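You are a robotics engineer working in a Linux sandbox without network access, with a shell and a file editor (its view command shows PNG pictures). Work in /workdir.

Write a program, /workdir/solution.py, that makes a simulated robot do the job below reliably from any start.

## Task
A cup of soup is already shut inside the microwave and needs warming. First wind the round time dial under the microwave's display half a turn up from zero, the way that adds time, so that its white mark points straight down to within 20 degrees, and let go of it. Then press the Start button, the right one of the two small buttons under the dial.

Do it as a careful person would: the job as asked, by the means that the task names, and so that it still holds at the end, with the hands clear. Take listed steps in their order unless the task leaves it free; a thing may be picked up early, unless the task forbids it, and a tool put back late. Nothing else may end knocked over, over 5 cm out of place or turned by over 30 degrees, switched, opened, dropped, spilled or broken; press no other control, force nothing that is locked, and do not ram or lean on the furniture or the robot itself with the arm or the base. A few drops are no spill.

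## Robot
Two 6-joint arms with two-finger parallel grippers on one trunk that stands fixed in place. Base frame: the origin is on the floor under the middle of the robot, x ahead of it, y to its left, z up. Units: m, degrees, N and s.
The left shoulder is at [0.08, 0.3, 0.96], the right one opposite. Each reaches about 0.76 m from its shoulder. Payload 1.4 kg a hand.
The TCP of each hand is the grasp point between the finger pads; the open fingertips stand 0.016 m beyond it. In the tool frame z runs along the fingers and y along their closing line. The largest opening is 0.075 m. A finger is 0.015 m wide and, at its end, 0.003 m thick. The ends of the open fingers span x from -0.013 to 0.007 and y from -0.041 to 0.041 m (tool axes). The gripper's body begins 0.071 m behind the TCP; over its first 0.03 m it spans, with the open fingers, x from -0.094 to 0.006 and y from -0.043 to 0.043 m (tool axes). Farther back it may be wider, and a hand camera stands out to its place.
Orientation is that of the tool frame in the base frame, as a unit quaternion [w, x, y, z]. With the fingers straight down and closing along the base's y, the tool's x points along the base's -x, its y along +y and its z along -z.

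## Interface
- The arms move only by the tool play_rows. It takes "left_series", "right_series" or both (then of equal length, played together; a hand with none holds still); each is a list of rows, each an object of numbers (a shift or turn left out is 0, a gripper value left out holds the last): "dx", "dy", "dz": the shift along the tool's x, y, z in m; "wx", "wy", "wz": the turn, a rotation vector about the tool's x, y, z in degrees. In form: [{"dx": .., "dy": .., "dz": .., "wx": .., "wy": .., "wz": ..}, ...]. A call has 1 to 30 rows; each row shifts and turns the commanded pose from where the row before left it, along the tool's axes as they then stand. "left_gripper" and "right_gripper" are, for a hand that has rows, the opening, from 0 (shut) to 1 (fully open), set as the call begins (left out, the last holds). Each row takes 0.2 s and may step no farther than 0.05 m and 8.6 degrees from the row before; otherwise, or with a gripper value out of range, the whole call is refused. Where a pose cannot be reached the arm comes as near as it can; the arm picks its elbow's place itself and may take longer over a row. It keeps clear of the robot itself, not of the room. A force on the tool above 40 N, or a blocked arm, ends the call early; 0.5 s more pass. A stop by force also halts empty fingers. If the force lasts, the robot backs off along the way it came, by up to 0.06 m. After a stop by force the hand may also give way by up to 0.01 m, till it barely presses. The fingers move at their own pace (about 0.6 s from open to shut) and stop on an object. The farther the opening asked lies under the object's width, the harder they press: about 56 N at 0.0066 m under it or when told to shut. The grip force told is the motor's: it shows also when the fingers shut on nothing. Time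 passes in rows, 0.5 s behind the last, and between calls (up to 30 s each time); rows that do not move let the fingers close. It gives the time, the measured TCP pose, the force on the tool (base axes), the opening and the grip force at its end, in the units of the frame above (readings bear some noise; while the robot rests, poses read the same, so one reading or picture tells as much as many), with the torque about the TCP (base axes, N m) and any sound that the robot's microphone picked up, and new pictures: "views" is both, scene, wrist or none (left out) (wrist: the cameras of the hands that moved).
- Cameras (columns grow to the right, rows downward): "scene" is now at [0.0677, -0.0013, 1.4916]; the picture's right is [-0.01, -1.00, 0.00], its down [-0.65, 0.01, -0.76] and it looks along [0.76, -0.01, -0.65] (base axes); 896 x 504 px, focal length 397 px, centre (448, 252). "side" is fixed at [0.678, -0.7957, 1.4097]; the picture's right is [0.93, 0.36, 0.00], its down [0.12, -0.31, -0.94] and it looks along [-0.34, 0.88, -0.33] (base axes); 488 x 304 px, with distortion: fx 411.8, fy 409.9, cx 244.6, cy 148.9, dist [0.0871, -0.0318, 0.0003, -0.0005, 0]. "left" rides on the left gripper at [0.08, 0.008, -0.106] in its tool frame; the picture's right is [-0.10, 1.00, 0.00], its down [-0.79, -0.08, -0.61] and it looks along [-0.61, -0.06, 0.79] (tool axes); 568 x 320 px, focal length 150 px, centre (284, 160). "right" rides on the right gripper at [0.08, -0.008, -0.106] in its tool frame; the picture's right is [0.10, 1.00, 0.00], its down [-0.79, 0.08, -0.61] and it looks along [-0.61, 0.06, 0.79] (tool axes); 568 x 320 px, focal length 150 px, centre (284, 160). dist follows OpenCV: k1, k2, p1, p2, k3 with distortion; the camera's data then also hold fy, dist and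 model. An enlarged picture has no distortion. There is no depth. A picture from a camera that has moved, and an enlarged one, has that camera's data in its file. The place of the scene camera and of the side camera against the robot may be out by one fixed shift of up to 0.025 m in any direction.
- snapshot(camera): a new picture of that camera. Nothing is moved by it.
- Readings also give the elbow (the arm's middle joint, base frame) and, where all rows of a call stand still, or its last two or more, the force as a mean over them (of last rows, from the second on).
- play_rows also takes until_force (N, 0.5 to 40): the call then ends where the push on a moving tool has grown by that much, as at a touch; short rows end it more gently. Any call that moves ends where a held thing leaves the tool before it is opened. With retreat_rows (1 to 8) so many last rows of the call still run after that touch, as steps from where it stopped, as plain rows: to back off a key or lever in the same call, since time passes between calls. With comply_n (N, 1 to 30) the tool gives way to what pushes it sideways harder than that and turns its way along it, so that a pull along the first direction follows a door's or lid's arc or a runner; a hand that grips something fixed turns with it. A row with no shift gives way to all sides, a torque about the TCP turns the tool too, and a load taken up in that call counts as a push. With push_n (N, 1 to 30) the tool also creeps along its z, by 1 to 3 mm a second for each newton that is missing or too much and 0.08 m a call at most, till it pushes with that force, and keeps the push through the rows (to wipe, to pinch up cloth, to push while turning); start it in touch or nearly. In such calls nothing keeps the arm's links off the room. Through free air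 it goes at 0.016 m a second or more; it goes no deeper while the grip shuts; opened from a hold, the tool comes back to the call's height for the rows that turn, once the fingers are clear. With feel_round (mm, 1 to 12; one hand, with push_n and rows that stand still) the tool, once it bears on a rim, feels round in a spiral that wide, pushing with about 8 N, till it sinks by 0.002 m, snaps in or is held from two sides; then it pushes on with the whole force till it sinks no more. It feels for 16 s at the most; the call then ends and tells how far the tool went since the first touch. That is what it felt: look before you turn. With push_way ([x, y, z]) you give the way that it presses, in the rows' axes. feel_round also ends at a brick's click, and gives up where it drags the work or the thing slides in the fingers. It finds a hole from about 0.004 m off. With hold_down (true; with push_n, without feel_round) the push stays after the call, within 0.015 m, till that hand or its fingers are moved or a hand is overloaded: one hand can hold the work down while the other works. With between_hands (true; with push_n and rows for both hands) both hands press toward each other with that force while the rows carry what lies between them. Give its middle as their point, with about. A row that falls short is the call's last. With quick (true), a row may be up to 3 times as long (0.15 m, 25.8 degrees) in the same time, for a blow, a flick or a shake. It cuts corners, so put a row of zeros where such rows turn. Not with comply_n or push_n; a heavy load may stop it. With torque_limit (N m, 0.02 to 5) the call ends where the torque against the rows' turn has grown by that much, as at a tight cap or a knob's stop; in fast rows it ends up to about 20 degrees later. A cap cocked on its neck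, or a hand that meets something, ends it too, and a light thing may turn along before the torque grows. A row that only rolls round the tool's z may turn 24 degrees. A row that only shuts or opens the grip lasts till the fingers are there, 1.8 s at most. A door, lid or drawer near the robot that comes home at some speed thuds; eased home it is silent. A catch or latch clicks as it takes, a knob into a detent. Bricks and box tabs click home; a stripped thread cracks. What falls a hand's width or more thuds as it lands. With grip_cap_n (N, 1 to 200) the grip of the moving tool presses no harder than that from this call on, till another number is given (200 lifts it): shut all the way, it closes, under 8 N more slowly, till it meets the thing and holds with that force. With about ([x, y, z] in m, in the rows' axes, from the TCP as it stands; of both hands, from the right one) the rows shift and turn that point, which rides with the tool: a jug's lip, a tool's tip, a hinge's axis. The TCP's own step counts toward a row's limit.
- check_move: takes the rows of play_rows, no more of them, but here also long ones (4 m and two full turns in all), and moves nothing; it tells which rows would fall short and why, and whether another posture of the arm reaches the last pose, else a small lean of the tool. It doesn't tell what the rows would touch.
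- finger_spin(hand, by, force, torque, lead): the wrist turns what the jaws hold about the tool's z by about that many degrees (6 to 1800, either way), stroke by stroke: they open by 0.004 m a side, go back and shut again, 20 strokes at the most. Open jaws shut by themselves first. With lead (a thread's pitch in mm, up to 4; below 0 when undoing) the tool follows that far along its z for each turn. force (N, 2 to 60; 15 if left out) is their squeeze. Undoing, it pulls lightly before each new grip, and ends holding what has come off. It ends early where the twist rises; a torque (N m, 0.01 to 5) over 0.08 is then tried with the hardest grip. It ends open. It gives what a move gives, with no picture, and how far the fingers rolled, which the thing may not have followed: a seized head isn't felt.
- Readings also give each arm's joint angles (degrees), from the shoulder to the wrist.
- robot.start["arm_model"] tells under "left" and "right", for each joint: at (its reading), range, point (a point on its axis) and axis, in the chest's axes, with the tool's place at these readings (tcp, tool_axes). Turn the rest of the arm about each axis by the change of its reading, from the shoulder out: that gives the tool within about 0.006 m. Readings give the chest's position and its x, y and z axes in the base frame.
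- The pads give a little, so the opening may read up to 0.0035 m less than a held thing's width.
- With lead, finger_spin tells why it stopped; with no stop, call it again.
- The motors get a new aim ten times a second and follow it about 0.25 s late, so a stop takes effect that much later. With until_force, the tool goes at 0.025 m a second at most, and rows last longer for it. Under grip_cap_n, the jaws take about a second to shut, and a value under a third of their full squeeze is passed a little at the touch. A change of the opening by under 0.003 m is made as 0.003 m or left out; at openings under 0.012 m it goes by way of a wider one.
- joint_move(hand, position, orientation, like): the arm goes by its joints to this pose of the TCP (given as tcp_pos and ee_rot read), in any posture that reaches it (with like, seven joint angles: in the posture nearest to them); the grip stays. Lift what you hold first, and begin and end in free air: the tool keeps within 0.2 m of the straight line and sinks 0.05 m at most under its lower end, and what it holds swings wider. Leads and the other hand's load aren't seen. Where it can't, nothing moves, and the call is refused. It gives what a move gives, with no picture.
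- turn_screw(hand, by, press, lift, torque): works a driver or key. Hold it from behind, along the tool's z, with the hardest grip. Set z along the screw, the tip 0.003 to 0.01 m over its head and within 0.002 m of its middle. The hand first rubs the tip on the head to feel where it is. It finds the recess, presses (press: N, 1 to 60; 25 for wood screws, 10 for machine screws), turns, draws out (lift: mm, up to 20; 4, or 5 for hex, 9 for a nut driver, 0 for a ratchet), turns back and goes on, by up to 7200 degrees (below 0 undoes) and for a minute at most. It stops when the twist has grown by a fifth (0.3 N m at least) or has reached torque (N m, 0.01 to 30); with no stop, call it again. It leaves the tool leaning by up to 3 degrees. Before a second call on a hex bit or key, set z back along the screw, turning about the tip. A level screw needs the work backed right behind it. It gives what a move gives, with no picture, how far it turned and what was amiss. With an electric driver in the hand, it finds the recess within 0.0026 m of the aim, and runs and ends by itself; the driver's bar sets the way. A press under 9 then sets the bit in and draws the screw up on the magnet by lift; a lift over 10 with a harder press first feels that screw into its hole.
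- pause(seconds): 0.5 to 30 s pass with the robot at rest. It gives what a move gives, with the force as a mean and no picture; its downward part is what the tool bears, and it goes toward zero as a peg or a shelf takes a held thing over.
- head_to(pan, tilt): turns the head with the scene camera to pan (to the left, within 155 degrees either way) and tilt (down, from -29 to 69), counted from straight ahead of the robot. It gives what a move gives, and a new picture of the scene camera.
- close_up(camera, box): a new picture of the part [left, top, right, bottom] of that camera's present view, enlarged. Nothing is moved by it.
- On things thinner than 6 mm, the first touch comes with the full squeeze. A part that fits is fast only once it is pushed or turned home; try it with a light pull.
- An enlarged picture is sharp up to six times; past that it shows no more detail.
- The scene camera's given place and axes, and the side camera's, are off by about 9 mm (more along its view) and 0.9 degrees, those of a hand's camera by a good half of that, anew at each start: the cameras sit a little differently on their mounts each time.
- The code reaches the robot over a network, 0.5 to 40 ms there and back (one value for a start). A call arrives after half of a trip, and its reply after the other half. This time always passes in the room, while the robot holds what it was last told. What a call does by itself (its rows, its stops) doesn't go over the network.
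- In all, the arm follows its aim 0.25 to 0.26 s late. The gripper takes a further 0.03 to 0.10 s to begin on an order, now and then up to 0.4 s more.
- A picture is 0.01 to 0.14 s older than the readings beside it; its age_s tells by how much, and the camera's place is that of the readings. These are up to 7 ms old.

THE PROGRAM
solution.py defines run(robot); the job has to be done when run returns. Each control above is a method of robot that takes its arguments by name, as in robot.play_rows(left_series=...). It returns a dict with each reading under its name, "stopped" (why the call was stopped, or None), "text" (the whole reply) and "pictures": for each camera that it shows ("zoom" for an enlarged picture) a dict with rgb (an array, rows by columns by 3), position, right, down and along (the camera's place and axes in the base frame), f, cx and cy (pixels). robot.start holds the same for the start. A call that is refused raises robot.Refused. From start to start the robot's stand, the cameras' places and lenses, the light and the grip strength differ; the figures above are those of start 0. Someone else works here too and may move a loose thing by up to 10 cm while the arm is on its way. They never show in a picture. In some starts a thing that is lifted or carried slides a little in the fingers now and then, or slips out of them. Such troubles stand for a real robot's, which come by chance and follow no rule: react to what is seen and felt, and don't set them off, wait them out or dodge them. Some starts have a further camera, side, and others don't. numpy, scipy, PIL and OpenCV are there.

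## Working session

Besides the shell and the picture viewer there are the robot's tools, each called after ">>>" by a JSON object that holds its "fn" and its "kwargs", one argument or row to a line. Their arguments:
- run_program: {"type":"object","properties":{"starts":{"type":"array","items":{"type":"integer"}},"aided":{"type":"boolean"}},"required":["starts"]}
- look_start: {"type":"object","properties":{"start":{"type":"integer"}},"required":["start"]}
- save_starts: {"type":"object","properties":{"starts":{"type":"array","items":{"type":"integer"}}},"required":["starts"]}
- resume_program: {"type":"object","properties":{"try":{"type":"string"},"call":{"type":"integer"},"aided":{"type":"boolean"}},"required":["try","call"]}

Start 0 reads:
time_s: 0.0
left_tcp_pos: [0.3061, 0.3002, 1.033]
left_ee_rot: [0.001, 0.0, 1.0, -0.003]
left_force: [0.8, 0.5, 0.0]
left_wrist_torque: [-0.02, -0.06, 0.05]
left_finger_gap: 0.0751
left_grip_force: 0.0
left_joint angles: [-0.2, 4.9, 0.0, 87.4, 87.6, 89.7, -0.2]
left_elbow: [0.1021, 0.3, 1.223]
right_tcp_pos: [0.2375, -0.4609, 1.034]
right_ee_rot: [0.003, 0.003, 1.0, 0.001]
right_force: [0.7, 0.9, -0.3]
right_wrist_torque: [-0.01, 0.02, -0.01]
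right_finger_gap: 0.0751
right_grip_force: 0.0
right_joint angles: [-36.2, 1.4, 0.0, 90.8, 87.7, 89.7, -35.9]
right_elbow: [0.0809, -0.3159, 1.2239]
chest position: [-0.0002, -0.0, 0.9601]
chest axes: [[1.0, 0.0, 0.0], [0.0, 1.0, 0.0], [0.0, 0.0, 1.0]]
head pan, tilt: [-0.6, 40.2]
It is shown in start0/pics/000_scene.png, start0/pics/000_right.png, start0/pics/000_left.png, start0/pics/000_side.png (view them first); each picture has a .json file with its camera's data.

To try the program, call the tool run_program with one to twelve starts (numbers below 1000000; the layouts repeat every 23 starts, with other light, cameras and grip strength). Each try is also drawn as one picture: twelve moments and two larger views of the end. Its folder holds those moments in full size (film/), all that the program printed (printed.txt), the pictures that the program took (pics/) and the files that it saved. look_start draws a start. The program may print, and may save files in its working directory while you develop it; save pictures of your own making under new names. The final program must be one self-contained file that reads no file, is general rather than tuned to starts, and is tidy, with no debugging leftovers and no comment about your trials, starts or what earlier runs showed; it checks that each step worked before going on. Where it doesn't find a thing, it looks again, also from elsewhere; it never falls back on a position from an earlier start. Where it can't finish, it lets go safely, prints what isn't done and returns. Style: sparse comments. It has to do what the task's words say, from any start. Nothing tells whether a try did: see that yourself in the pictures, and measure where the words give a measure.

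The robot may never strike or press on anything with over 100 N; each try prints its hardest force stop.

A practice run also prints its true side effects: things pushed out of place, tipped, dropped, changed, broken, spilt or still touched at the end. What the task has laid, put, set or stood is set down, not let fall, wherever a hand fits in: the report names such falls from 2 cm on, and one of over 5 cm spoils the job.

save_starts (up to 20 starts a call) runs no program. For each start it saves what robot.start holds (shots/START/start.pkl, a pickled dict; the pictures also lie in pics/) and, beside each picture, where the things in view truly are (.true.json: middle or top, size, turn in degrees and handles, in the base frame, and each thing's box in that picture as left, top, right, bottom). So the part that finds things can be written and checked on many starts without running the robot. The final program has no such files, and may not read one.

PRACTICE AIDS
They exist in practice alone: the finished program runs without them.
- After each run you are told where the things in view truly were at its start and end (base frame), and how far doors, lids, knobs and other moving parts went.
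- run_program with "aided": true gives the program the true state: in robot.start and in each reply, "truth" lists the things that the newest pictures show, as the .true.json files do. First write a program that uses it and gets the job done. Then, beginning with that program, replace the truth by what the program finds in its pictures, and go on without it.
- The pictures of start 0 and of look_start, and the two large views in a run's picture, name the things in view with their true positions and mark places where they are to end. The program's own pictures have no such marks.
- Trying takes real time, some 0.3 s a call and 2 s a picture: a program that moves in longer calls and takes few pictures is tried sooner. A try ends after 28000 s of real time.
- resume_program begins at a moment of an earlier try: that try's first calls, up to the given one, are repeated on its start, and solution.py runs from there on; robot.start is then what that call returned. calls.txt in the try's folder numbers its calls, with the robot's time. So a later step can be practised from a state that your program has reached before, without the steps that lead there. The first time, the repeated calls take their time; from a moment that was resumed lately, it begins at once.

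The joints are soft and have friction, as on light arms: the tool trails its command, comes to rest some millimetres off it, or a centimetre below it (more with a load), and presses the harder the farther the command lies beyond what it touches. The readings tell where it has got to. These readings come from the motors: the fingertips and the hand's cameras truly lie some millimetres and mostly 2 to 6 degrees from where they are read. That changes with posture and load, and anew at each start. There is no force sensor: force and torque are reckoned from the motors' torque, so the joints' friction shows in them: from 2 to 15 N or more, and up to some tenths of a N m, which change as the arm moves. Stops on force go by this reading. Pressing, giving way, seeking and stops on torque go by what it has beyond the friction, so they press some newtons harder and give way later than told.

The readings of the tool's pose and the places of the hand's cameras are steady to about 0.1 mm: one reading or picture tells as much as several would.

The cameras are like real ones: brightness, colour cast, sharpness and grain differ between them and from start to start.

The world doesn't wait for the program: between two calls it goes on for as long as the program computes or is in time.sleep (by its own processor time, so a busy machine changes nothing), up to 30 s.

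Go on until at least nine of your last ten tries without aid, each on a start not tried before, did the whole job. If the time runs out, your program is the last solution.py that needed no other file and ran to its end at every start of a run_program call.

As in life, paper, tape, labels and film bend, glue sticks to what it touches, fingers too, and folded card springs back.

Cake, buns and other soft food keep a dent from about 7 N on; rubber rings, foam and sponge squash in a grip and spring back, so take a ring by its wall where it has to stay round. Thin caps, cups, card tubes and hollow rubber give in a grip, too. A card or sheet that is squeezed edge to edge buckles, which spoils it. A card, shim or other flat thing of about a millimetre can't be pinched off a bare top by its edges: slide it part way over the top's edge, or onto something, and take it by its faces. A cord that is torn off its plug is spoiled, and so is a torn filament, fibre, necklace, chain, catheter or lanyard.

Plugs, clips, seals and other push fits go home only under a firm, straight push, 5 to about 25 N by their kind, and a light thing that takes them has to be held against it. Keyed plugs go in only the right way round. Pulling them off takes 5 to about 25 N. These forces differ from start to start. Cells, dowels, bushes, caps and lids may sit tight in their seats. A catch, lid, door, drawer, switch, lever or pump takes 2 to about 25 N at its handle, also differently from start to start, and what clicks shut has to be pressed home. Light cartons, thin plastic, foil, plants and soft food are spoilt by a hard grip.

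```bash
cd /workdir; ls -laR . | head -50; for f in start0/pics/*.json; do echo $f; cat $f; echo; done; nproc; python3 -V
```

```text
.:
total 16
drwxr-xr-x  4 agent agent 4096 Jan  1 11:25 .
drwxr-xr-x 22 root  root  4096 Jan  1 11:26 ..
drwxr-xr-x  2 agent agent 4096 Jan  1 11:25 pics
drwxr-xr-x  3 agent agent 4096 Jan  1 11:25 start0

./pics:
total 8
drwxr-xr-x 2 agent agent 4096 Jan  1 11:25 .
drwxr-xr-x 4 agent agent 4096 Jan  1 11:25 ..

./start0:
total 12
drwxr-xr-x 3 agent agent 4096 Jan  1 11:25 .
drwxr-xr-x 4 agent agent 4096 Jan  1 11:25 ..
drwxr-xr-x 2 agent agent 4096 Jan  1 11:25 pics

./start0/pics:
total 1476
drwxr-xr-x 2 agent agent   4096 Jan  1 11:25 .
drwxr-xr-x 3 agent agent   4096 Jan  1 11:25 ..
-rw-r--r-- 1 agent agent    199 Jan  1  1970 000_left.json
-rw-r--r-- 1 agent agent 279391 Jan  1  1970 000_left.png
-rw-r--r-- 1 agent agent    199 Jan  1  1970 000_right.json
-rw-r--r-- 1 agent agent 285199 Jan  1  1970 000_right.png
-rw-r--r-- 1 agent agent    198 Jan  1  1970 000_scene.json
-rw-r--r-- 1 agent agent 674738 Jan  1  1970 000_scene.png
-rw-r--r-- 1 agent agent    276 Jan  1  1970 000_side.json
-rw-r--r-- 1 agent agent 239371 Jan  1  1970 000_side.png
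start0/pics/000_left.json
{"position": [0.2271, 0.3079, 1.1392], "right": [0.0978, 0.9952, -0.0075], "down": [0.7856, -0.0725, 0.6145], "along": [0.611, -0.0661, -0.7889], "f": 150.1, "cx": 284.0, "cy": 160.0, "age_s": 0.024}
start0/pics/000_right.json
{"position": [0.1573, -0.4687, 1.1396], "right": [-0.0924, 0.9957, -0.0004], "down": [0.7838, 0.073, 0.6166], "along": [0.6141, 0.0567, -0.7872], "f": 150.1, "cx": 284.0, "cy": 160.0, "age_s": 0.036}
start0/pics/000_scene.json
{"position": [0.0677, -0.0013, 1.4916], "right": [-0.0109, -0.9999, 0.0], "down": [-0.6452, 0.007, -0.764], "along": [0.7639, -0.0083, -0.6452], "f": 396.6, "cx": 448.0, "cy": 252.0, "age_s": 0.036}
start0/pics/000_side.json
{"position": [0.678, -0.7957, 1.4097], "right": [0.9317, 0.3631, 0.0], "down": [0.1207, -0.3098, -0.9431], "along": [-0.3424, 0.8787, -0.3325], "f": 411.8, "cx": 244.6, "cy": 148.9, "fy": 409.9, "dist": [0.0871, -0.0318, 0.0003, -0.0005, 0], "model": "radial", "age_s": 0.092}
2
Python 3.13.15
```

View /workdir/start0/pics/000_scene.png

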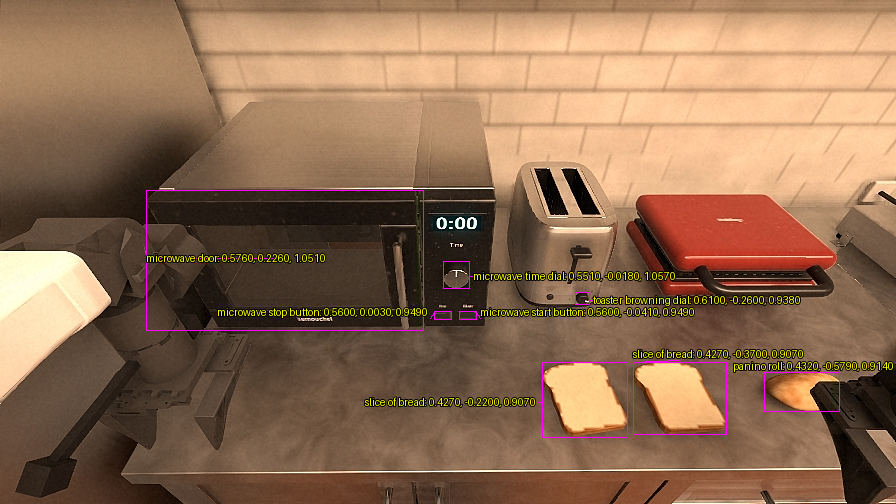

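View /workdir/start0/pics/000_right.png

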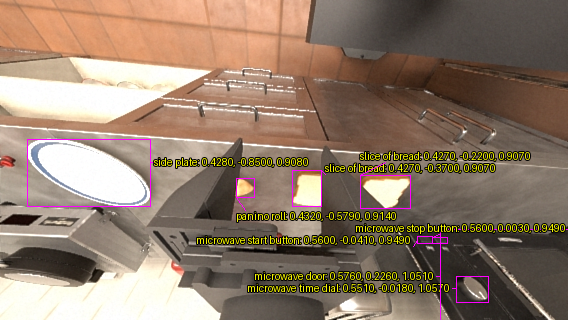

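View /workdir/start0/pics/000_left.png

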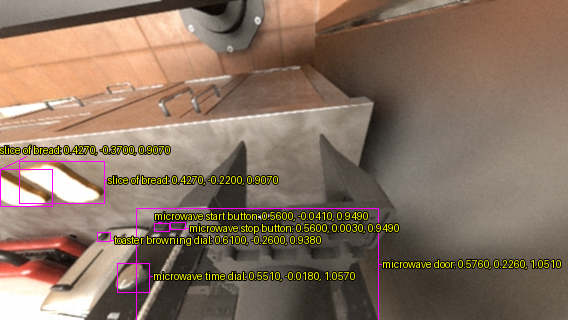

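View /workdir/start0/pics/000_side.png

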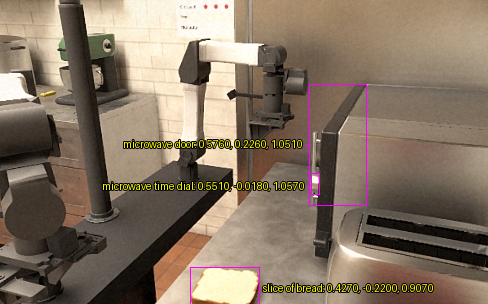

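>>> {"fn": "save_starts", "kwargs": {
  "starts": [0,1,2,3,4,5,6,7,8,9,10,11,12,13,14,15,16,17,18,19]
}}

```text
shots/0: start.pkl, pics/000_scene.true.json, pics/000_right.true.json, pics/000_left.true.json, pics/000_side.true.json
shots/1: start.pkl, pics/000_scene.true.json, pics/000_right.true.json, pics/000_left.true.json, pics/000_side.true.json
shots/2: start.pkl, pics/000_scene.true.json, pics/000_right.true.json, pics/000_left.true.json, pics/000_side.true.json
shots/3: start.pkl, pics/000_scene.true.json, pics/000_right.true.json, pics/000_left.true.json, pics/000_side.true.json
shots/4: start.pkl, pics/000_scene.true.json, pics/000_right.true.json, pics/000_left.true.json, pics/000_side.true.json
shots/5: start.pkl, pics/000_scene.true.json, pics/000_right.true.json, pics/000_left.true.json, pics/000_side.true.json
shots/6: start.pkl, pics/000_scene.true.json, pics/000_right.true.json, pics/000_left.true.json, pics/000_side.true.json
shots/7: start.pkl, pics/000_scene.true.json, pics/000_right.true.json, pics/000_left.true.json, pics/000_side.true.json
shots/8: start.pkl, pics/000_scene.true.json, pics/000_right.true.json, pics/000_left.true.json, pics/000_side.true.json
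shots/9: start.pkl, pics/000_scene.true.json, pics/000_right.true.json, pics/000_left.true.json, pics/000_side.true.json
shots/10: start.pkl, pics/000_scene.true.json, pics/000_right.true.json, pics/000_left.true.json, pics/000_side.true.json
shots/11: start.pkl, pics/000_scene.true.json, pics/000_right.true.json, pics/000_left.true.json, pics/000_side.true.json
shots/12: start.pkl, pics/000_scene.true.json, pics/000_right.true.json, pics/000_left.true.json, pics/000_side.true.json
shots/13: start.pkl, pics/000_scene.true.json, pics/000_right.true.json, pics/000_left.true.json, pics/000_side.true.json
shots/14: start.pkl, pics/000_scene.true.json, pics/000_right.true.json, pics/000_left.true.json, pics/000_side.true.json
shots/15: start.pkl, pics/000_scene.true.json, pics/000_right.true.json, pics/000_left.true.json, pics/000_side.true.json
shots/16: start.pkl, pics/000_scene.true.json, pics/000_right.true.json, pics/000_left.true.json, pics/000_side.true.json
shots/17: start.pkl, pics/000_scene.true.json, pics/000_right.true.json, pics/000_left.true.json, pics/000_side.true.json
shots/18: start.pkl, pics/000_scene.true.json, pics/000_right.true.json, pics/000_left.true.json, pics/000_side.true.json
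shots/19: start.pkl, pics/000_scene.true.json, pics/000_right.true.json, pics/000_left.true.json, pics/000_side.true.json
```

>>> {"fn": "save_starts", "kwargs": {
  "starts": [20,21,22,23,24,25,26,27,28,29,30,31,32,33,34,35,36,37,38,39]
}}

```text
shots/20: start.pkl, pics/000_scene.true.json, pics/000_right.true.json, pics/000_left.true.json, pics/000_side.true.json
shots/21: start.pkl, pics/000_scene.true.json, pics/000_right.true.json, pics/000_left.true.json, pics/000_side.true.json
shots/22: start.pkl, pics/000_scene.true.json, pics/000_right.true.json, pics/000_left.true.json, pics/000_side.true.json
shots/23: start.pkl, pics/000_scene.true.json, pics/000_right.true.json, pics/000_left.true.json, pics/000_side.true.json
shots/24: start.pkl, pics/000_scene.true.json, pics/000_right.true.json, pics/000_left.true.json, pics/000_side.true.json
shots/25: start.pkl, pics/000_scene.true.json, pics/000_right.true.json, pics/000_left.true.json, pics/000_side.true.json
shots/26: start.pkl, pics/000_scene.true.json, pics/000_right.true.json, pics/000_left.true.json, pics/000_side.true.json
shots/27: start.pkl, pics/000_scene.true.json, pics/000_right.true.json, pics/000_left.true.json, pics/000_side.true.json
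shots/28: start.pkl, pics/000_scene.true.json, pics/000_right.true.json, pics/000_left.true.json, pics/000_side.true.json
shots/29: start.pkl, pics/000_scene.true.json, pics/000_right.true.json, pics/000_left.true.json, pics/000_side.true.json
shots/30: start.pkl, pics/000_scene.true.json, pics/000_right.true.json, pics/000_left.true.json, pics/000_side.true.json
shots/31: start.pkl, pics/000_scene.true.json, pics/000_right.true.json, pics/000_left.true.json, pics/000_side.true.json
shots/32: start.pkl, pics/000_scene.true.json, pics/000_right.true.json, pics/000_left.true.json, pics/000_side.true.json
shots/33: start.pkl, pics/000_scene.true.json, pics/000_right.true.json, pics/000_left.true.json, pics/000_side.true.json
shots/34: start.pkl, pics/000_scene.true.json, pics/000_right.true.json, pics/000_left.true.json, pics/000_side.true.json
shots/35: start.pkl, pics/000_scene.true.json, pics/000_right.true.json, pics/000_left.true.json, pics/000_side.true.json
shots/36: start.pkl, pics/000_scene.true.json, pics/000_right.true.json, pics/000_left.true.json, pics/000_side.true.json
shots/37: start.pkl, pics/000_scene.true.json, pics/000_right.true.json, pics/000_left.true.json, pics/000_side.true.json
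shots/38: start.pkl, pics/000_scene.true.json, pics/000_right.true.json, pics/000_left.true.json, pics/000_side.true.json
shots/39: start.pkl, pics/000_scene.true.json, pics/000_right.true.json, pics/000_left.true.json, pics/000_side.true.json
```

```bash
cd /workdir; cat shots/0/pics/000_scene.true.json; echo; python3 -c "
import pickle,numpy as np
s=pickle.load(open('shots/0/start.pkl','rb'))
for k,v in s.items():
    if k=='pictures':
        for c,p in v.items(): print(c,{a:(b if a!='rgb' else b.shape) for a,b in p.items()})
    else: print(k,repr(v))
"
python3 -c "
import pickle,json,numpy as np
for i in range(40):
    s=pickle.load(open(f'shots/{i}/start.pkl','rb'))
    t=json.load(open(f'shots/{i}/pics/000_scene.true.json'))
    print(i,list(s['pictures']),s['left_tcp_pos'],s['right_tcp_pos'],s['pictures']['scene']['position'],s['pictures']['scene']['f'],s['pictures']['scene']['rgb'].shape)
"

```

```text
{"time_s": 0.0, "things": [{"name": "microwave time dial", "centre": [0.551, -0.018, 1.057], "handles": [[0.548, -0.018, 1.057]], "moves": "turns", "axis": [1.0, 0.0, 0.0], "pivot": [0.562, -0.018, 1.057], "now": 0.0, "shut_open": [0.0, 330.0], "box": [443, 261, 469, 288]}, {"name": "microwave start button", "centre": [0.56, -0.041, 0.949], "handles": [[0.558, -0.041, 0.949]], "moves": "slides", "axis": [1.0, 0.0, 0.0], "now": -0.0, "shut_open": [0.0, 0.002], "box": [459, 311, 476, 319]}, {"name": "slice of bread", "centre": [0.427, -0.37, 0.907], "corners": [[0.475, -0.418, 0.91], [0.474, -0.321, 0.907], [0.372, -0.329, 0.911], [0.378, -0.418, 0.91]], "top_z": 0.913, "box": [633, 362, 726, 434]}, {"name": "panino roll", "centre": [0.432, -0.579, 0.914], "corners": [[0.453, -0.634, 0.915], [0.442, -0.52, 0.905], [0.409, -0.528, 0.915], [0.425, -0.64, 0.915]], "top_z":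 0.934, "box": [764, 372, 839, 411]}, {"name": "microwave door", "centre": [0.576, 0.226, 1.051], "handles": [[0.524, 0.066, 1.051]], "moves": "turns", "axis": [0.0, 0.0, -1.0], "pivot": [0.562, 0.413, 1.045], "now": 0.0, "shut_open": [0.0, 100.0], "box": [146, 190, 423, 330]}, {"name": "slice of bread", "centre": [0.427, -0.22, 0.907], "corners": [[0.482, -0.26, 0.907], [0.469, -0.167, 0.907], [0.368, -0.184, 0.911], [0.382, -0.272, 0.91]], "top_z": 0.913, "box": [542, 362, 627, 437]}, {"name": "microwave stop button", "centre": [0.56, 0.003, 0.949], "handles": [[0.558, 0.003, 0.949]], "moves": "slides", "axis": [1.0, 0.0, 0.0], "now": -0.0, "shut_open": [0.0, 0.002], "box": [434, 311, 451, 319]}, {"name": "toaster browning dial", "centre": [0.61, -0.26, 0.938], "handles": [[0.609, -0.26, 0.938]], "moves": "turns", "axis": [1.0, 0.0, 0.0], "pivot": [0.616, -0.26, 0.938], "now": 100.0, "shut_open": [0.0, 250.0], "box": [575, 292, 589, 304]}, {"name": "side plate", "centre": [0.428, -0.85, 0.908], "size": [0.2, 0.2, 0.017], "yaw": -90.0, "tilt": 0, "foot_top_z": [0.9, 0.917]}]}
stopped None
text 'time_s: 0.0\nleft_tcp_pos: [0.3061, 0.3002, 1.033]\nleft_ee_rot: [0.001, 0.0, 1.0, -0.003]\nleft_force: [0.8, 0.5, 0.0]\nleft_wrist_torque: [-0.02, -0.06, 0.05]\nleft_finger_gap: 0.0751\nleft_grip_force: 0.0\nleft_joint angles: [-0.2, 4.9, 0.0, 87.4, 87.6, 89.7, -0.2]\nleft_elbow: [0.1021, 0.3, 1.223]\nright_tcp_pos: [0.2375, -0.4609, 1.034]\nright_ee_rot: [0.003, 0.003, 1.0, 0.001]\nright_force: [0.7, 0.9, -0.3]\nright_wrist_torque: [-0.01, 0.02, -0.01]\nright_finger_gap: 0.0751\nright_grip_force: 0.0\nright_joint angles: [-36.2, 1.4, 0.0, 90.8, 87.7, 89.7, -35.9]\nright_elbow: [0.0809, -0.3159, 1.2239]\nchest position: [-0.0002, -0.0, 0.9601]\nchest axes: [[1.0, 0.0, 0.0], [0.0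, 1.0, 0.0], [0.0, 0.0, 1.0]]\nhead pan, tilt: [-0.6, 40.2]'
time_s 0.0
left_tcp_pos [0.3061, 0.3002, 1.033]
left_ee_rot [0.001, 0.0, 1.0, -0.003]
left_force [0.8, 0.5, 0.0]
left_wrist_torque [-0.02, -0.06, 0.05]
left_finger_gap 0.0751
left_grip_force 0.0
left_joint angles [-0.2, 4.9, 0.0, 87.4, 87.6, 89.7, -0.2]
left_elbow [0.1021, 0.3, 1.223]
right_tcp_pos [0.2375, -0.4609, 1.034]
right_ee_rot [0.003, 0.003, 1.0, 0.001]
right_force [0.7, 0.9, -0.3]
right_wrist_torque [-0.01, 0.02, -0.01]
right_finger_gap 0.0751
right_grip_force 0.0
right_joint angles [-36.2, 1.4, 0.0, 90.8, 87.7, 89.7, -35.9]
right_elbow [0.0809, -0.3159, 1.2239]
chest position [-0.0002, -0.0, 0.9601]
chest axes [[1.0, 0.0, 0.0], [0.0, 1.0, 0.0], [0.0, 0.0, 1.0]]
head pan, tilt [-0.6, 40.2]
scene {'position': array([ 6.7700e-02, -1.3000e-03,  1.4916e+00]), 'right': array([-0.0109, -0.9999,  0.    ]), 'down': array([-0.6452,  0.007 , -0.764 ]), 'along': array([ 0.7639, -0.0083, -0.6452]), 'f': 396.6, 'cx': 448.0, 'cy': 252.0, 'age_s': 0.036, 'rgb': (504, 896, 3)}
right {'position': array([ 0.1573, -0.4687,  1.1396]), 'right': array([-9.240e-02,  9.957e-01, -4.000e-04]), 'down': array([0.7838, 0.073 , 0.6166]), 'along': array([ 0.6141,  0.0567, -0.7872]), 'f': 150.1, 'cx': 284.0, 'cy': 160.0, 'age_s': 0.036, 'rgb': (320, 568, 3)}
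left {'position': array([0.2271, 0.3079, 1.1392]), 'right': array([ 0.0978,  0.9952, -0.0075]), 'down': array([ 0.7856, -0.0725,  0.6145]), 'along': array([ 0.611 , -0.0661, -0.7889]), 'f': 150.1, 'cx': 284.0, 'cy': 160.0, 'age_s': 0.024, 'rgb': (320, 568, 3)}
side {'position': array([ 0.678 , -0.7957,  1.4097]), 'right': array([0.9317, 0.3631, 0.    ]), 'down': array([ 0.1207, -0.3098, -0.9431]), 'along': array([-0.3424,  0.8787, -0.3325]), 'f': 411.8, 'cx': 244.6, 'cy': 148.9, 'fy': 409.9, 'dist': array([ 0.0871, -0.0318,  0.0003, -0.0005,  0.    ]), 'model': 'radial', 'age_s': 0.092, 'rgb': (304, 488, 3)}
arm_model {'left': {'at': [-0.2, 4.87, 0.0, 87.4, 87.64, 89.66, -0.25], 'range': [[-148.0, 173.0], [-88.0, 118.0], [0.0, 0.0], [2.0, 175.0], [-88.0, 88.0], [2.0, 178.0], [-118.0, 118.0]], 'point': [[0.06, 0.3, -0.0409], [0.08, 0.3, 0.0], [0.08, 0.3, 0.0], [0.1024, 0.3001, 0.263], [0.3496, 0.301, 0.3133], [0.3892, 0.3012, 0.2394], [0.3498, 0.3008, 0.204]], 'axis': [[0.0, 0.0, -1.0], [-0.0036, 1.0, 0.0], [0.0, 0.0, 0.0], [-0.0036, 1.0, 0.0], [-0.0036, 1.0, 0.0], [1.0, 0.0036, 0.0016], [-0.0017, 0.0059, 1.0]], 'slides': [False, False, False, False, False, False, False], 'tcp': [0.306, 0.3001, 0.0729], 'tool_axes': [[-1.0, 0.0007, -0.0017], [0.0007, 1.0, -0.0059], [0.0017, -0.0059, -1.0]]}, 'right': {'at': [-36.19, 1.37, 0.0, 90.79, 87.66, 89.73, -35.9], 'range': [[-148.0, 173.0], [-88.0, 118.0], [0.0, 0.0], [2.0, 175.0], [-88.0, 88.0], [2.0, 178.0], [-118.0, 118.0]], 'point': [[0.06, -0.3, -0.0409], [0.0762, -0.3118, 0.0], [0.0762, -0.3118, 0.0], [0.0813, -0.3155, 0.2639], [0.2807, -0.4614, 0.3147], [0.3127, -0.4849, 0.2408], [0.281, -0.4615, 0.2054]], 'axis': [[0.0, 0.0, 1.0], [0.5905, 0.807, 0.0], [0.0, 0.0, 0.0], [0.5905, 0.807, 0.0], [0.5905, 0.807, 0.0], [-0.807, 0.5905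, -0.0032], [0.0053, 0.0019, -1.0]], 'slides': [False, False, False, False, False, False, False], 'tcp': [0.2377, -0.4611, 0.0741], 'tool_axes': [[-1.0, 0.0051, -0.0053], [0.0051, 1.0, 0.0019], [0.0053, 0.0019, -1.0]]}}
0 ['scene', 'right', 'left', 'side'] [0.3061, 0.3002, 1.033] [0.2375, -0.4609, 1.034] [ 6.7700e-02 -1.3000e-03  1.4916e+00] 396.6 (504, 896, 3)
1 ['scene', 'right', 'left', 'side'] [0.3055, 0.3007, 0.885] [0.3064, -0.3002, 0.8843] [ 0.0595 -0.0395  1.4897] 360.9 (504, 896, 3)
2 ['scene', 'right', 'left', 'side'] [0.3051, 0.3, 0.8845] [0.305, -0.302, 0.8844] [ 0.0586 -0.0179  1.4796] 357.6 (504, 896, 3)
3 ['scene', 'right', 'left', 'side'] [0.3034, 0.3007, 1.0321] [0.2377, -0.4606, 1.0336] [0.0519 0.0362 1.4772] 386.2 (504, 896, 3)
4 ['scene', 'right', 'left', 'side'] [0.303, 0.2998, 0.887] [0.3032, -0.3002, 0.8842] [0.0535 0.0064 1.4713] 416.2 (504, 896, 3)
5 ['scene', 'right', 'left', 'side'] [0.3053, 0.3001, 0.8841] [0.3048, -0.3001, 0.8844] [ 0.0666 -0.0027  1.4896] 350.1 (504, 896, 3)
6 ['scene', 'right', 'left', 'side'] [0.3055, 0.2988, 1.0329] [0.2377, -0.4619, 1.0343] [0.0708 0.0155 1.4997] 311.8 (504, 896, 3)
7 ['scene', 'right', 'left', 'side'] [0.3063, 0.2998, 0.8852] [0.3029, -0.2999, 0.8844] [ 0.044  -0.037   1.4685] 353.0 (504, 896, 3)
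8 ['scene', 'right', 'left', 'side'] [0.3066, 0.2997, 0.8847] [0.3057, -0.2998, 0.8843] [6.620e-02 5.000e-04 1.489e+00] 322.5 (504, 896, 3)
9 ['scene', 'right', 'left', 'side'] [0.3029, 0.3003, 1.0311] [0.2362, -0.4624, 1.034] [ 0.0555 -0.0019  1.4734] 318.4 (504, 896, 3)
10 ['scene', 'right', 'left', 'side'] [0.306, 0.3001, 0.8854] [0.3066, -0.3001, 0.8847] [ 0.049  -0.0193  1.468 ] 328.8 (504, 896, 3)
11 ['scene', 'right', 'left', 'side'] [0.3037, 0.2999, 0.8852] [0.3078, -0.3, 0.8845] [0.0733 0.0035 1.5029] 331.9 (504, 896, 3)
12 ['scene', 'right', 'left', 'side'] [0.3162, 0.2981, 1.0331] [0.2367, -0.4631, 1.0344] [ 0.0475 -0.0445  1.4761] 392.4 (504, 896, 3)
13 ['scene', 'right', 'left', 'side'] [0.3027, 0.3003, 0.8895] [0.3058, -0.3024, 0.8843] [ 0.0523 -0.0394  1.4792] 345.0 (504, 896, 3)
14 ['scene', 'right', 'left', 'side'] [0.3067, 0.3, 0.8854] [0.3082, -0.2977, 0.8845] [ 0.0539 -0.0034  1.4716] 358.6 (504, 896, 3)
15 ['scene', 'right', 'left', 'side'] [0.3066, 0.3024, 0.8854] [0.307, -0.2999, 0.8847] [ 0.0699 -0.0356  1.5074] 308.6 (504, 896, 3)
16 ['scene', 'right', 'left', 'side'] [0.3052, 0.2979, 0.8879] [0.3084, -0.2987, 0.8848] [0.0497 0.0426 1.4777] 323.7 (504, 896, 3)
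17 ['scene', 'right', 'left', 'side'] [0.3028, 0.3002, 0.8928] [0.306, -0.3024, 0.8843] [0.0631 0.0229 1.4876] 345.6 (504, 896, 3)
18 ['scene', 'right', 'left', 'side'] [0.3067, 0.2997, 0.8847] [0.3051, -0.3, 0.884] [ 0.0577 -0.0201  1.4788] 365.4 (504, 896, 3)
19 ['scene', 'right', 'left', 'side'] [0.3041, 0.3016, 0.8862] [0.3069, -0.3002, 0.8847] [0.0566 0.0392 1.4852] 347.5 (504, 896, 3)
20 ['scene', 'right', 'left', 'side'] [0.3059, 0.3014, 0.8852] [0.3088, -0.3002, 0.8846] [ 0.0695 -0.0281  1.5019] 353.7 (504, 896, 3)
21 ['scene', 'right', 'left', 'side'] [0.3026, 0.3009, 0.8909] [0.3068, -0.3019, 0.8843] [0.0659 0.0164 1.4904] 400.7 (504, 896, 3)
22 ['scene', 'right', 'left', 'side'] [0.3054, 0.3, 0.8842] [0.3066, -0.3, 0.8844] [ 0.0564 -0.0241  1.4782] 376.5 (504, 896, 3)
23 ['scene', 'right', 'left', 'side'] [0.3059, 0.298, 1.0328] [0.2381, -0.4608, 1.034] [ 0.0536 -0.009   1.4715] 361.1 (504, 896, 3)
24 ['scene', 'right', 'left', 'side'] [0.3059, 0.3002, 0.8849] [0.3065, -0.3009, 0.8842] [0.0686 0.0248 1.4984] 332.2 (504, 896, 3)
25 ['scene', 'right', 'left', 'side'] [0.306, 0.3023, 0.8849] [0.3048, -0.3021, 0.8843] [ 0.0478 -0.0302  1.4698] 317.5 (504, 896, 3)
26 ['scene', 'right', 'left', 'side'] [0.3033, 0.3009, 1.0323] [0.2367, -0.4626, 1.0343] [0.0481 0.0142 1.4663] 380.0 (504, 896, 3)
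27 ['scene', 'right', 'left', 'side'] [0.3038, 0.2993, 0.8877] [0.303, -0.3024, 0.8841] [ 0.0513 -0.0163  1.47  ] 330.8 (504, 896, 3)
28 ['scene', 'right', 'left', 'side'] [0.3051, 0.3007, 0.8843] [0.3049, -0.302, 0.8844] [ 0.061  -0.0074  1.4812] 398.6 (504, 896, 3)
29 ['scene', 'right', 'left', 'side'] [0.3058, 0.3025, 1.0327] [0.238, -0.4614, 1.0344] [ 0.0639 -0.0235  1.4893] 373.5 (504, 896, 3)
30 ['scene', 'right', 'left', 'side'] [0.3064, 0.3016, 0.886] [0.3031, -0.3023, 0.8845] [0.0554 0.0084 1.4737] 388.9 (504, 896, 3)
31 ['scene', 'right', 'left', 'side'] [0.3068, 0.3009, 0.8852] [0.3056, -0.3016, 0.8847] [ 0.0558 -0.0066  1.4741] 326.6 (504, 896, 3)
32 ['scene', 'right', 'left', 'side'] [0.3028, 0.3, 1.0312] [0.2366, -0.4621, 1.0337] [ 0.0581 -0.0379  1.4866] 414.5 (504, 896, 3)
33 ['scene', 'right', 'left', 'side'] [0.3067, 0.3003, 0.8856] [0.3064, -0.3023, 0.8847] [0.0557 0.0249 1.4776] 347.1 (504, 896, 3)
34 ['scene', 'right', 'left', 'side'] [0.304, 0.3024, 0.8851] [0.3076, -0.2998, 0.8845] [ 0.0458 -0.0238  1.4659] 387.0 (504, 896, 3)
35 ['scene', 'right', 'left', 'side'] [0.316, 0.2976, 1.0328] [0.2379, -0.4611, 1.0341] [0.0538 0.0306 1.4771] 414.3 (504, 896, 3)
36 ['scene', 'right', 'left', 'side'] [0.3026, 0.3028, 0.8927] [0.3062, -0.3006, 0.8845] [ 0.0532 -0.0056  1.4709] 393.7 (504, 896, 3)
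37 ['scene', 'right', 'left', 'side'] [0.3065, 0.3009, 0.8855] [0.308, -0.3021, 0.8845] [0.0601 0.0152 1.4811] 331.9 (504, 896, 3)
38 ['scene', 'right', 'left', 'side'] [0.3065, 0.3025, 0.8854] [0.3072, -0.3002, 0.8846] [0.0658 0.0091 1.4889] 313.0 (504, 896, 3)
39 ['scene', 'right', 'left', 'side'] [0.3036, 0.3001, 0.8881] [0.3084, -0.2984, 0.8846] [0.0688 0.0145 1.4953] 307.8 (504, 896, 3)
```

```bash
cd /workdir; mkdir -p dev; cat > dev/common.py <<'E'
import pickle,json,numpy as np,cv2
def load(i):
    s=pickle.load(open(f'/workdir/shots/{i}/start.pkl','rb'))
    t=json.load(open(f'/workdir/shots/{i}/pics/000_scene.true.json'))
    return s,{x['name']:x for x in t['things']}
def save(name,rgb): cv2.imwrite(name,rgb[...,::-1])
def sheet(ims,cols,size=None):
    if size: ims=[cv2.resize(i,size,interpolation=cv2.INTER_AREA if size[0]<i.shape[1] else cv2.INTER_CUBIC) for i in ims]
    while len(ims)%cols: ims.append(np.zeros_like(ims[0]))
    return np.vstack([np.hstack(ims[k:k+cols]) for k in range(0,len(ims),cols)])
E
cat > dev/a.py <<'E'
from common import *
ims=[]
for i in range(40):
    s,t=load(i)
    d=t.get('microwave time dial');b=t.get('microwave start button');p=t.get('microwave stop button')
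    print(i,d and (d['centre'],d['pivot'],d['axis'],d['now'],d['shut_open']),b and np.round(np.array(b['centre'])-d['centre'],3),p and np.round(np.array(p['centre'])-d['centre'],3),b['shut_open'],s['head pan, tilt'])
    im=s['pictures']['scene']['rgb'].copy();cv2.putText(im,str(i),(10,40),0,1.3,(0,255,0),3);ims.append(im)
save('/workdir/dev/s1.png',sheet(ims[:12],3,(640,360)))
save('/workdir/dev/s2.png',sheet(ims[12:24],3,(640,360)))
E
cd dev; python3 a.py
```

```text
0 ([0.551, -0.018, 1.057], [0.562, -0.018, 1.057], [1.0, 0.0, 0.0], 0.0, [0.0, 330.0]) [ 0.009 -0.023 -0.108] [ 0.009  0.021 -0.108] [0.0, 0.002] [-0.6, 40.2]
1 ([0.601, -0.069, 1.057], [0.612, -0.069, 1.057], [1.0, 0.0, 0.0], 0.0, [0.0, 330.0]) [ 0.009 -0.022 -0.108] [ 0.009  0.022 -0.108] [0.0, 0.002] [-20.5, 41.2]
2 ([0.601, -0.018, 1.057], [0.612, -0.018, 1.057], [1.0, 0.0, 0.0], 0.0, [0.0, 330.0]) [ 0.009 -0.023 -0.108] [ 0.009  0.021 -0.108] [0.0, 0.002] [-9.7, 46.5]
3 ([0.551, -0.018, 1.057], [0.562, -0.018, 1.057], [1.0, 0.0, 0.0], 0.0, [0.0, 330.0]) [ 0.009 -0.023 -0.108] [ 0.009  0.021 -0.108] [0.0, 0.002] [20.3, 47.8]
4 ([0.601, -0.069, 1.057], [0.612, -0.069, 1.057], [1.0, 0.0, 0.0], 0.0, [0.0, 330.0]) [ 0.009 -0.022 -0.108] [ 0.009  0.022 -0.108] [0.0, 0.002] [3.7, 51.1]
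5 ([0.601, -0.018, 1.057], [0.612, -0.018, 1.057], [1.0, 0.0, 0.0], 0.0, [0.0, 330.0]) [ 0.009 -0.023 -0.108] [ 0.009  0.021 -0.108] [0.0, 0.002] [-1.4, 41.2]
6 ([0.551, -0.018, 1.057], [0.562, -0.018, 1.057], [1.0, 0.0, 0.0], 0.0, [0.0, 330.0]) [ 0.009 -0.023 -0.108] [ 0.009  0.021 -0.108] [0.0, 0.002] [7.5, 36.2]
7 ([0.601, -0.069, 1.057], [0.612, -0.069, 1.057], [1.0, 0.0, 0.0], 0.0, [0.0, 330.0]) [ 0.009 -0.022 -0.108] [ 0.009  0.022 -0.108] [0.0, 0.002] [-22.4, 52.7]
8 ([0.601, -0.018, 1.057], [0.612, -0.018, 1.057], [1.0, 0.0, 0.0], 0.0, [0.0, 330.0]) [ 0.009 -0.023 -0.108] [ 0.009  0.021 -0.108] [0.0, 0.002] [0.3, 41.5]
9 ([0.551, -0.018, 1.057], [0.562, -0.018, 1.057], [1.0, 0.0, 0.0], 0.0, [0.0, 330.0]) [ 0.009 -0.023 -0.108] [ 0.009  0.021 -0.108] [0.0, 0.002] [-1.1, 49.9]
10 ([0.601, -0.069, 1.057], [0.612, -0.069, 1.057], [1.0, 0.0, 0.0], 0.0, [0.0, 330.0]) [ 0.009 -0.022 -0.108] [ 0.009  0.022 -0.108] [0.0, 0.002] [-11.5, 53.0]
11 ([0.601, -0.018, 1.057], [0.612, -0.018, 1.057], [1.0, 0.0, 0.0], 0.0, [0.0, 330.0]) [ 0.009 -0.023 -0.108] [ 0.009  0.021 -0.108] [0.0, 0.002] [1.7, 34.7]
12 ([0.551, -0.018, 1.057], [0.562, -0.018, 1.057], [1.0, 0.0, 0.0], 0.0, [0.0, 330.0]) [ 0.009 -0.023 -0.108] [ 0.009  0.021 -0.108] [0.0, 0.002] [-25.5, 48.4]
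13 ([0.601, -0.069, 1.057], [0.612, -0.069, 1.057], [1.0, 0.0, 0.0], 0.0, [0.0, 330.0]) [ 0.009 -0.022 -0.108] [ 0.009  0.022 -0.108] [0.0, 0.002] [-21.8, 46.7]
14 ([0.601, -0.018, 1.057], [0.612, -0.018, 1.057], [1.0, 0.0, 0.0], 0.0, [0.0, 330.0]) [ 0.009 -0.023 -0.108] [ 0.009  0.021 -0.108] [0.0, 0.002] [-1.9, 50.9]
15 ([0.601, -0.069, 1.057], [0.612, -0.069, 1.057], [1.0, 0.0, 0.0], 0.0, [0.0, 330.0]) [ 0.009 -0.022 -0.108] [ 0.009  0.022 -0.108] [0.0, 0.002] [-17.1, 32.5]
16 ([0.601, -0.018, 1.057], [0.612, -0.018, 1.057], [1.0, 0.0, 0.0], 0.0, [0.0, 330.0]) [ 0.009 -0.023 -0.108] [ 0.009  0.021 -0.108] [0.0, 0.002] [24.0, 47.5]
17 ([0.601, -0.069, 1.057], [0.612, -0.069, 1.057], [1.0, 0.0, 0.0], 0.0, [0.0, 330.0]) [ 0.009 -0.022 -0.108] [ 0.009  0.022 -0.108] [0.0, 0.002] [11.9, 42.3]
18 ([0.601, -0.018, 1.057], [0.612, -0.018, 1.057], [1.0, 0.0, 0.0], 0.0, [0.0, 330.0]) [ 0.009 -0.023 -0.108] [ 0.009  0.021 -0.108] [0.0, 0.002] [-11.0, 46.9]
19 ([0.601, -0.018, 1.057], [0.612, -0.018, 1.057], [1.0, 0.0, 0.0], 0.0, [0.0, 330.0]) [ 0.009 -0.023 -0.108] [ 0.009  0.021 -0.108] [0.0, 0.002] [20.9, 43.5]
20 ([0.601, -0.018, 1.057], [0.612, -0.018, 1.057], [1.0, 0.0, 0.0], 0.0, [0.0, 330.0]) [ 0.009 -0.023 -0.108] [ 0.009  0.021 -0.108] [0.0, 0.002] [-13.7, 35.1]
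21 ([0.601, -0.018, 1.057], [0.612, -0.018, 1.057], [1.0, 0.0, 0.0], 0.0, [0.0, 330.0]) [ 0.009 -0.023 -0.108] [ 0.009  0.021 -0.108] [0.0, 0.002] [8.3, 40.8]
22 ([0.601, -0.018, 1.057], [0.612, -0.018, 1.057], [1.0, 0.0, 0.0], 0.0, [0.0, 330.0]) [ 0.009 -0.023 -0.108] [ 0.009  0.021 -0.108] [0.0, 0.002] [-13.2, 47.2]
23 ([0.551, -0.018, 1.057], [0.562, -0.018, 1.057], [1.0, 0.0, 0.0], 0.0, [0.0, 330.0]) [ 0.009 -0.023 -0.108] [ 0.009  0.021 -0.108] [0.0, 0.002] [-5.2, 50.9]
24 ([0.601, -0.069, 1.057], [0.612, -0.069, 1.057], [1.0, 0.0, 0.0], 0.0, [0.0, 330.0]) [ 0.009 -0.022 -0.108] [ 0.009  0.022 -0.108] [0.0, 0.002] [12.2, 36.8]
25 ([0.601, -0.018, 1.057], [0.612, -0.018, 1.057], [1.0, 0.0, 0.0], 0.0, [0.0, 330.0]) [ 0.009 -0.023 -0.108] [ 0.009  0.021 -0.108] [0.0, 0.002] [-17.8, 51.9]
26 ([0.551, -0.018, 1.057], [0.562, -0.018, 1.057], [1.0, 0.0, 0.0], 0.0, [0.0, 330.0]) [ 0.009 -0.023 -0.108] [ 0.009  0.021 -0.108] [0.0, 0.002] [8.6, 54.1]
27 ([0.601, -0.069, 1.057], [0.612, -0.069, 1.057], [1.0, 0.0, 0.0], 0.0, [0.0, 330.0]) [ 0.009 -0.022 -0.108] [ 0.009  0.022 -0.108] [0.0, 0.002] [-9.5, 51.8]
28 ([0.601, -0.018, 1.057], [0.612, -0.018, 1.057], [1.0, 0.0, 0.0], 0.0, [0.0, 330.0]) [ 0.009 -0.023 -0.108] [ 0.009  0.021 -0.108] [0.0, 0.002] [-3.9, 45.6]
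29 ([0.551, -0.018, 1.057], [0.562, -0.018, 1.057], [1.0, 0.0, 0.0], 0.0, [0.0, 330.0]) [ 0.009 -0.023 -0.108] [ 0.009  0.021 -0.108] [0.0, 0.002] [-12.1, 41.3]
30 ([0.601, -0.069, 1.057], [0.612, -0.069, 1.057], [1.0, 0.0, 0.0], 0.0, [0.0, 330.0]) [ 0.009 -0.022 -0.108] [ 0.009  0.022 -0.108] [0.0, 0.002] [4.7, 49.7]
31 ([0.601, -0.018, 1.057], [0.612, -0.018, 1.057], [1.0, 0.0, 0.0], 0.0, [0.0, 330.0]) [ 0.009 -0.023 -0.108] [ 0.009  0.021 -0.108] [0.0, 0.002] [-3.7, 49.5]
32 ([0.551, -0.018, 1.057], [0.562, -0.018, 1.057], [1.0, 0.0, 0.0], 0.0, [0.0, 330.0]) [ 0.009 -0.023 -0.108] [ 0.009  0.021 -0.108] [0.0, 0.002] [-20.0, 42.8]
33 ([0.601, -0.069, 1.057], [0.612, -0.069, 1.057], [1.0, 0.0, 0.0], 0.0, [0.0, 330.0]) [ 0.009 -0.022 -0.108] [ 0.009  0.022 -0.108] [0.0, 0.002] [13.8, 47.6]
34 ([0.601, -0.018, 1.057], [0.612, -0.018, 1.057], [1.0, 0.0, 0.0], 0.0, [0.0, 330.0]) [ 0.009 -0.023 -0.108] [ 0.009  0.021 -0.108] [0.0, 0.002] [-14.6, 54.3]
35 ([0.551, -0.018, 1.057], [0.562, -0.018, 1.057], [1.0, 0.0, 0.0], 0.0, [0.0, 330.0]) [ 0.009 -0.023 -0.108] [ 0.009  0.021 -0.108] [0.0, 0.002] [17.1, 47.8]
36 ([0.601, -0.069, 1.057], [0.612, -0.069, 1.057], [1.0, 0.0, 0.0], 0.0, [0.0, 330.0]) [ 0.009 -0.022 -0.108] [ 0.009  0.022 -0.108] [0.0, 0.002] [-3.3, 51.3]
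37 ([0.601, -0.018, 1.057], [0.612, -0.018, 1.057], [1.0, 0.0, 0.0], 0.0, [0.0, 330.0]) [ 0.009 -0.023 -0.108] [ 0.009  0.021 -0.108] [0.0, 0.002] [8.2, 45.6]
38 ([0.601, -0.069, 1.057], [0.612, -0.069, 1.057], [1.0, 0.0, 0.0], 0.0, [0.0, 330.0]) [ 0.009 -0.022 -0.108] [ 0.009  0.022 -0.108] [0.0, 0.002] [4.6, 41.6]
39 ([0.601, -0.018, 1.057], [0.612, -0.018, 1.057], [1.0, 0.0, 0.0], 0.0, [0.0, 330.0]) [ 0.009 -0.023 -0.108] [ 0.009  0.021 -0.108] [0.0, 0.002] [7.2, 38.3]
```

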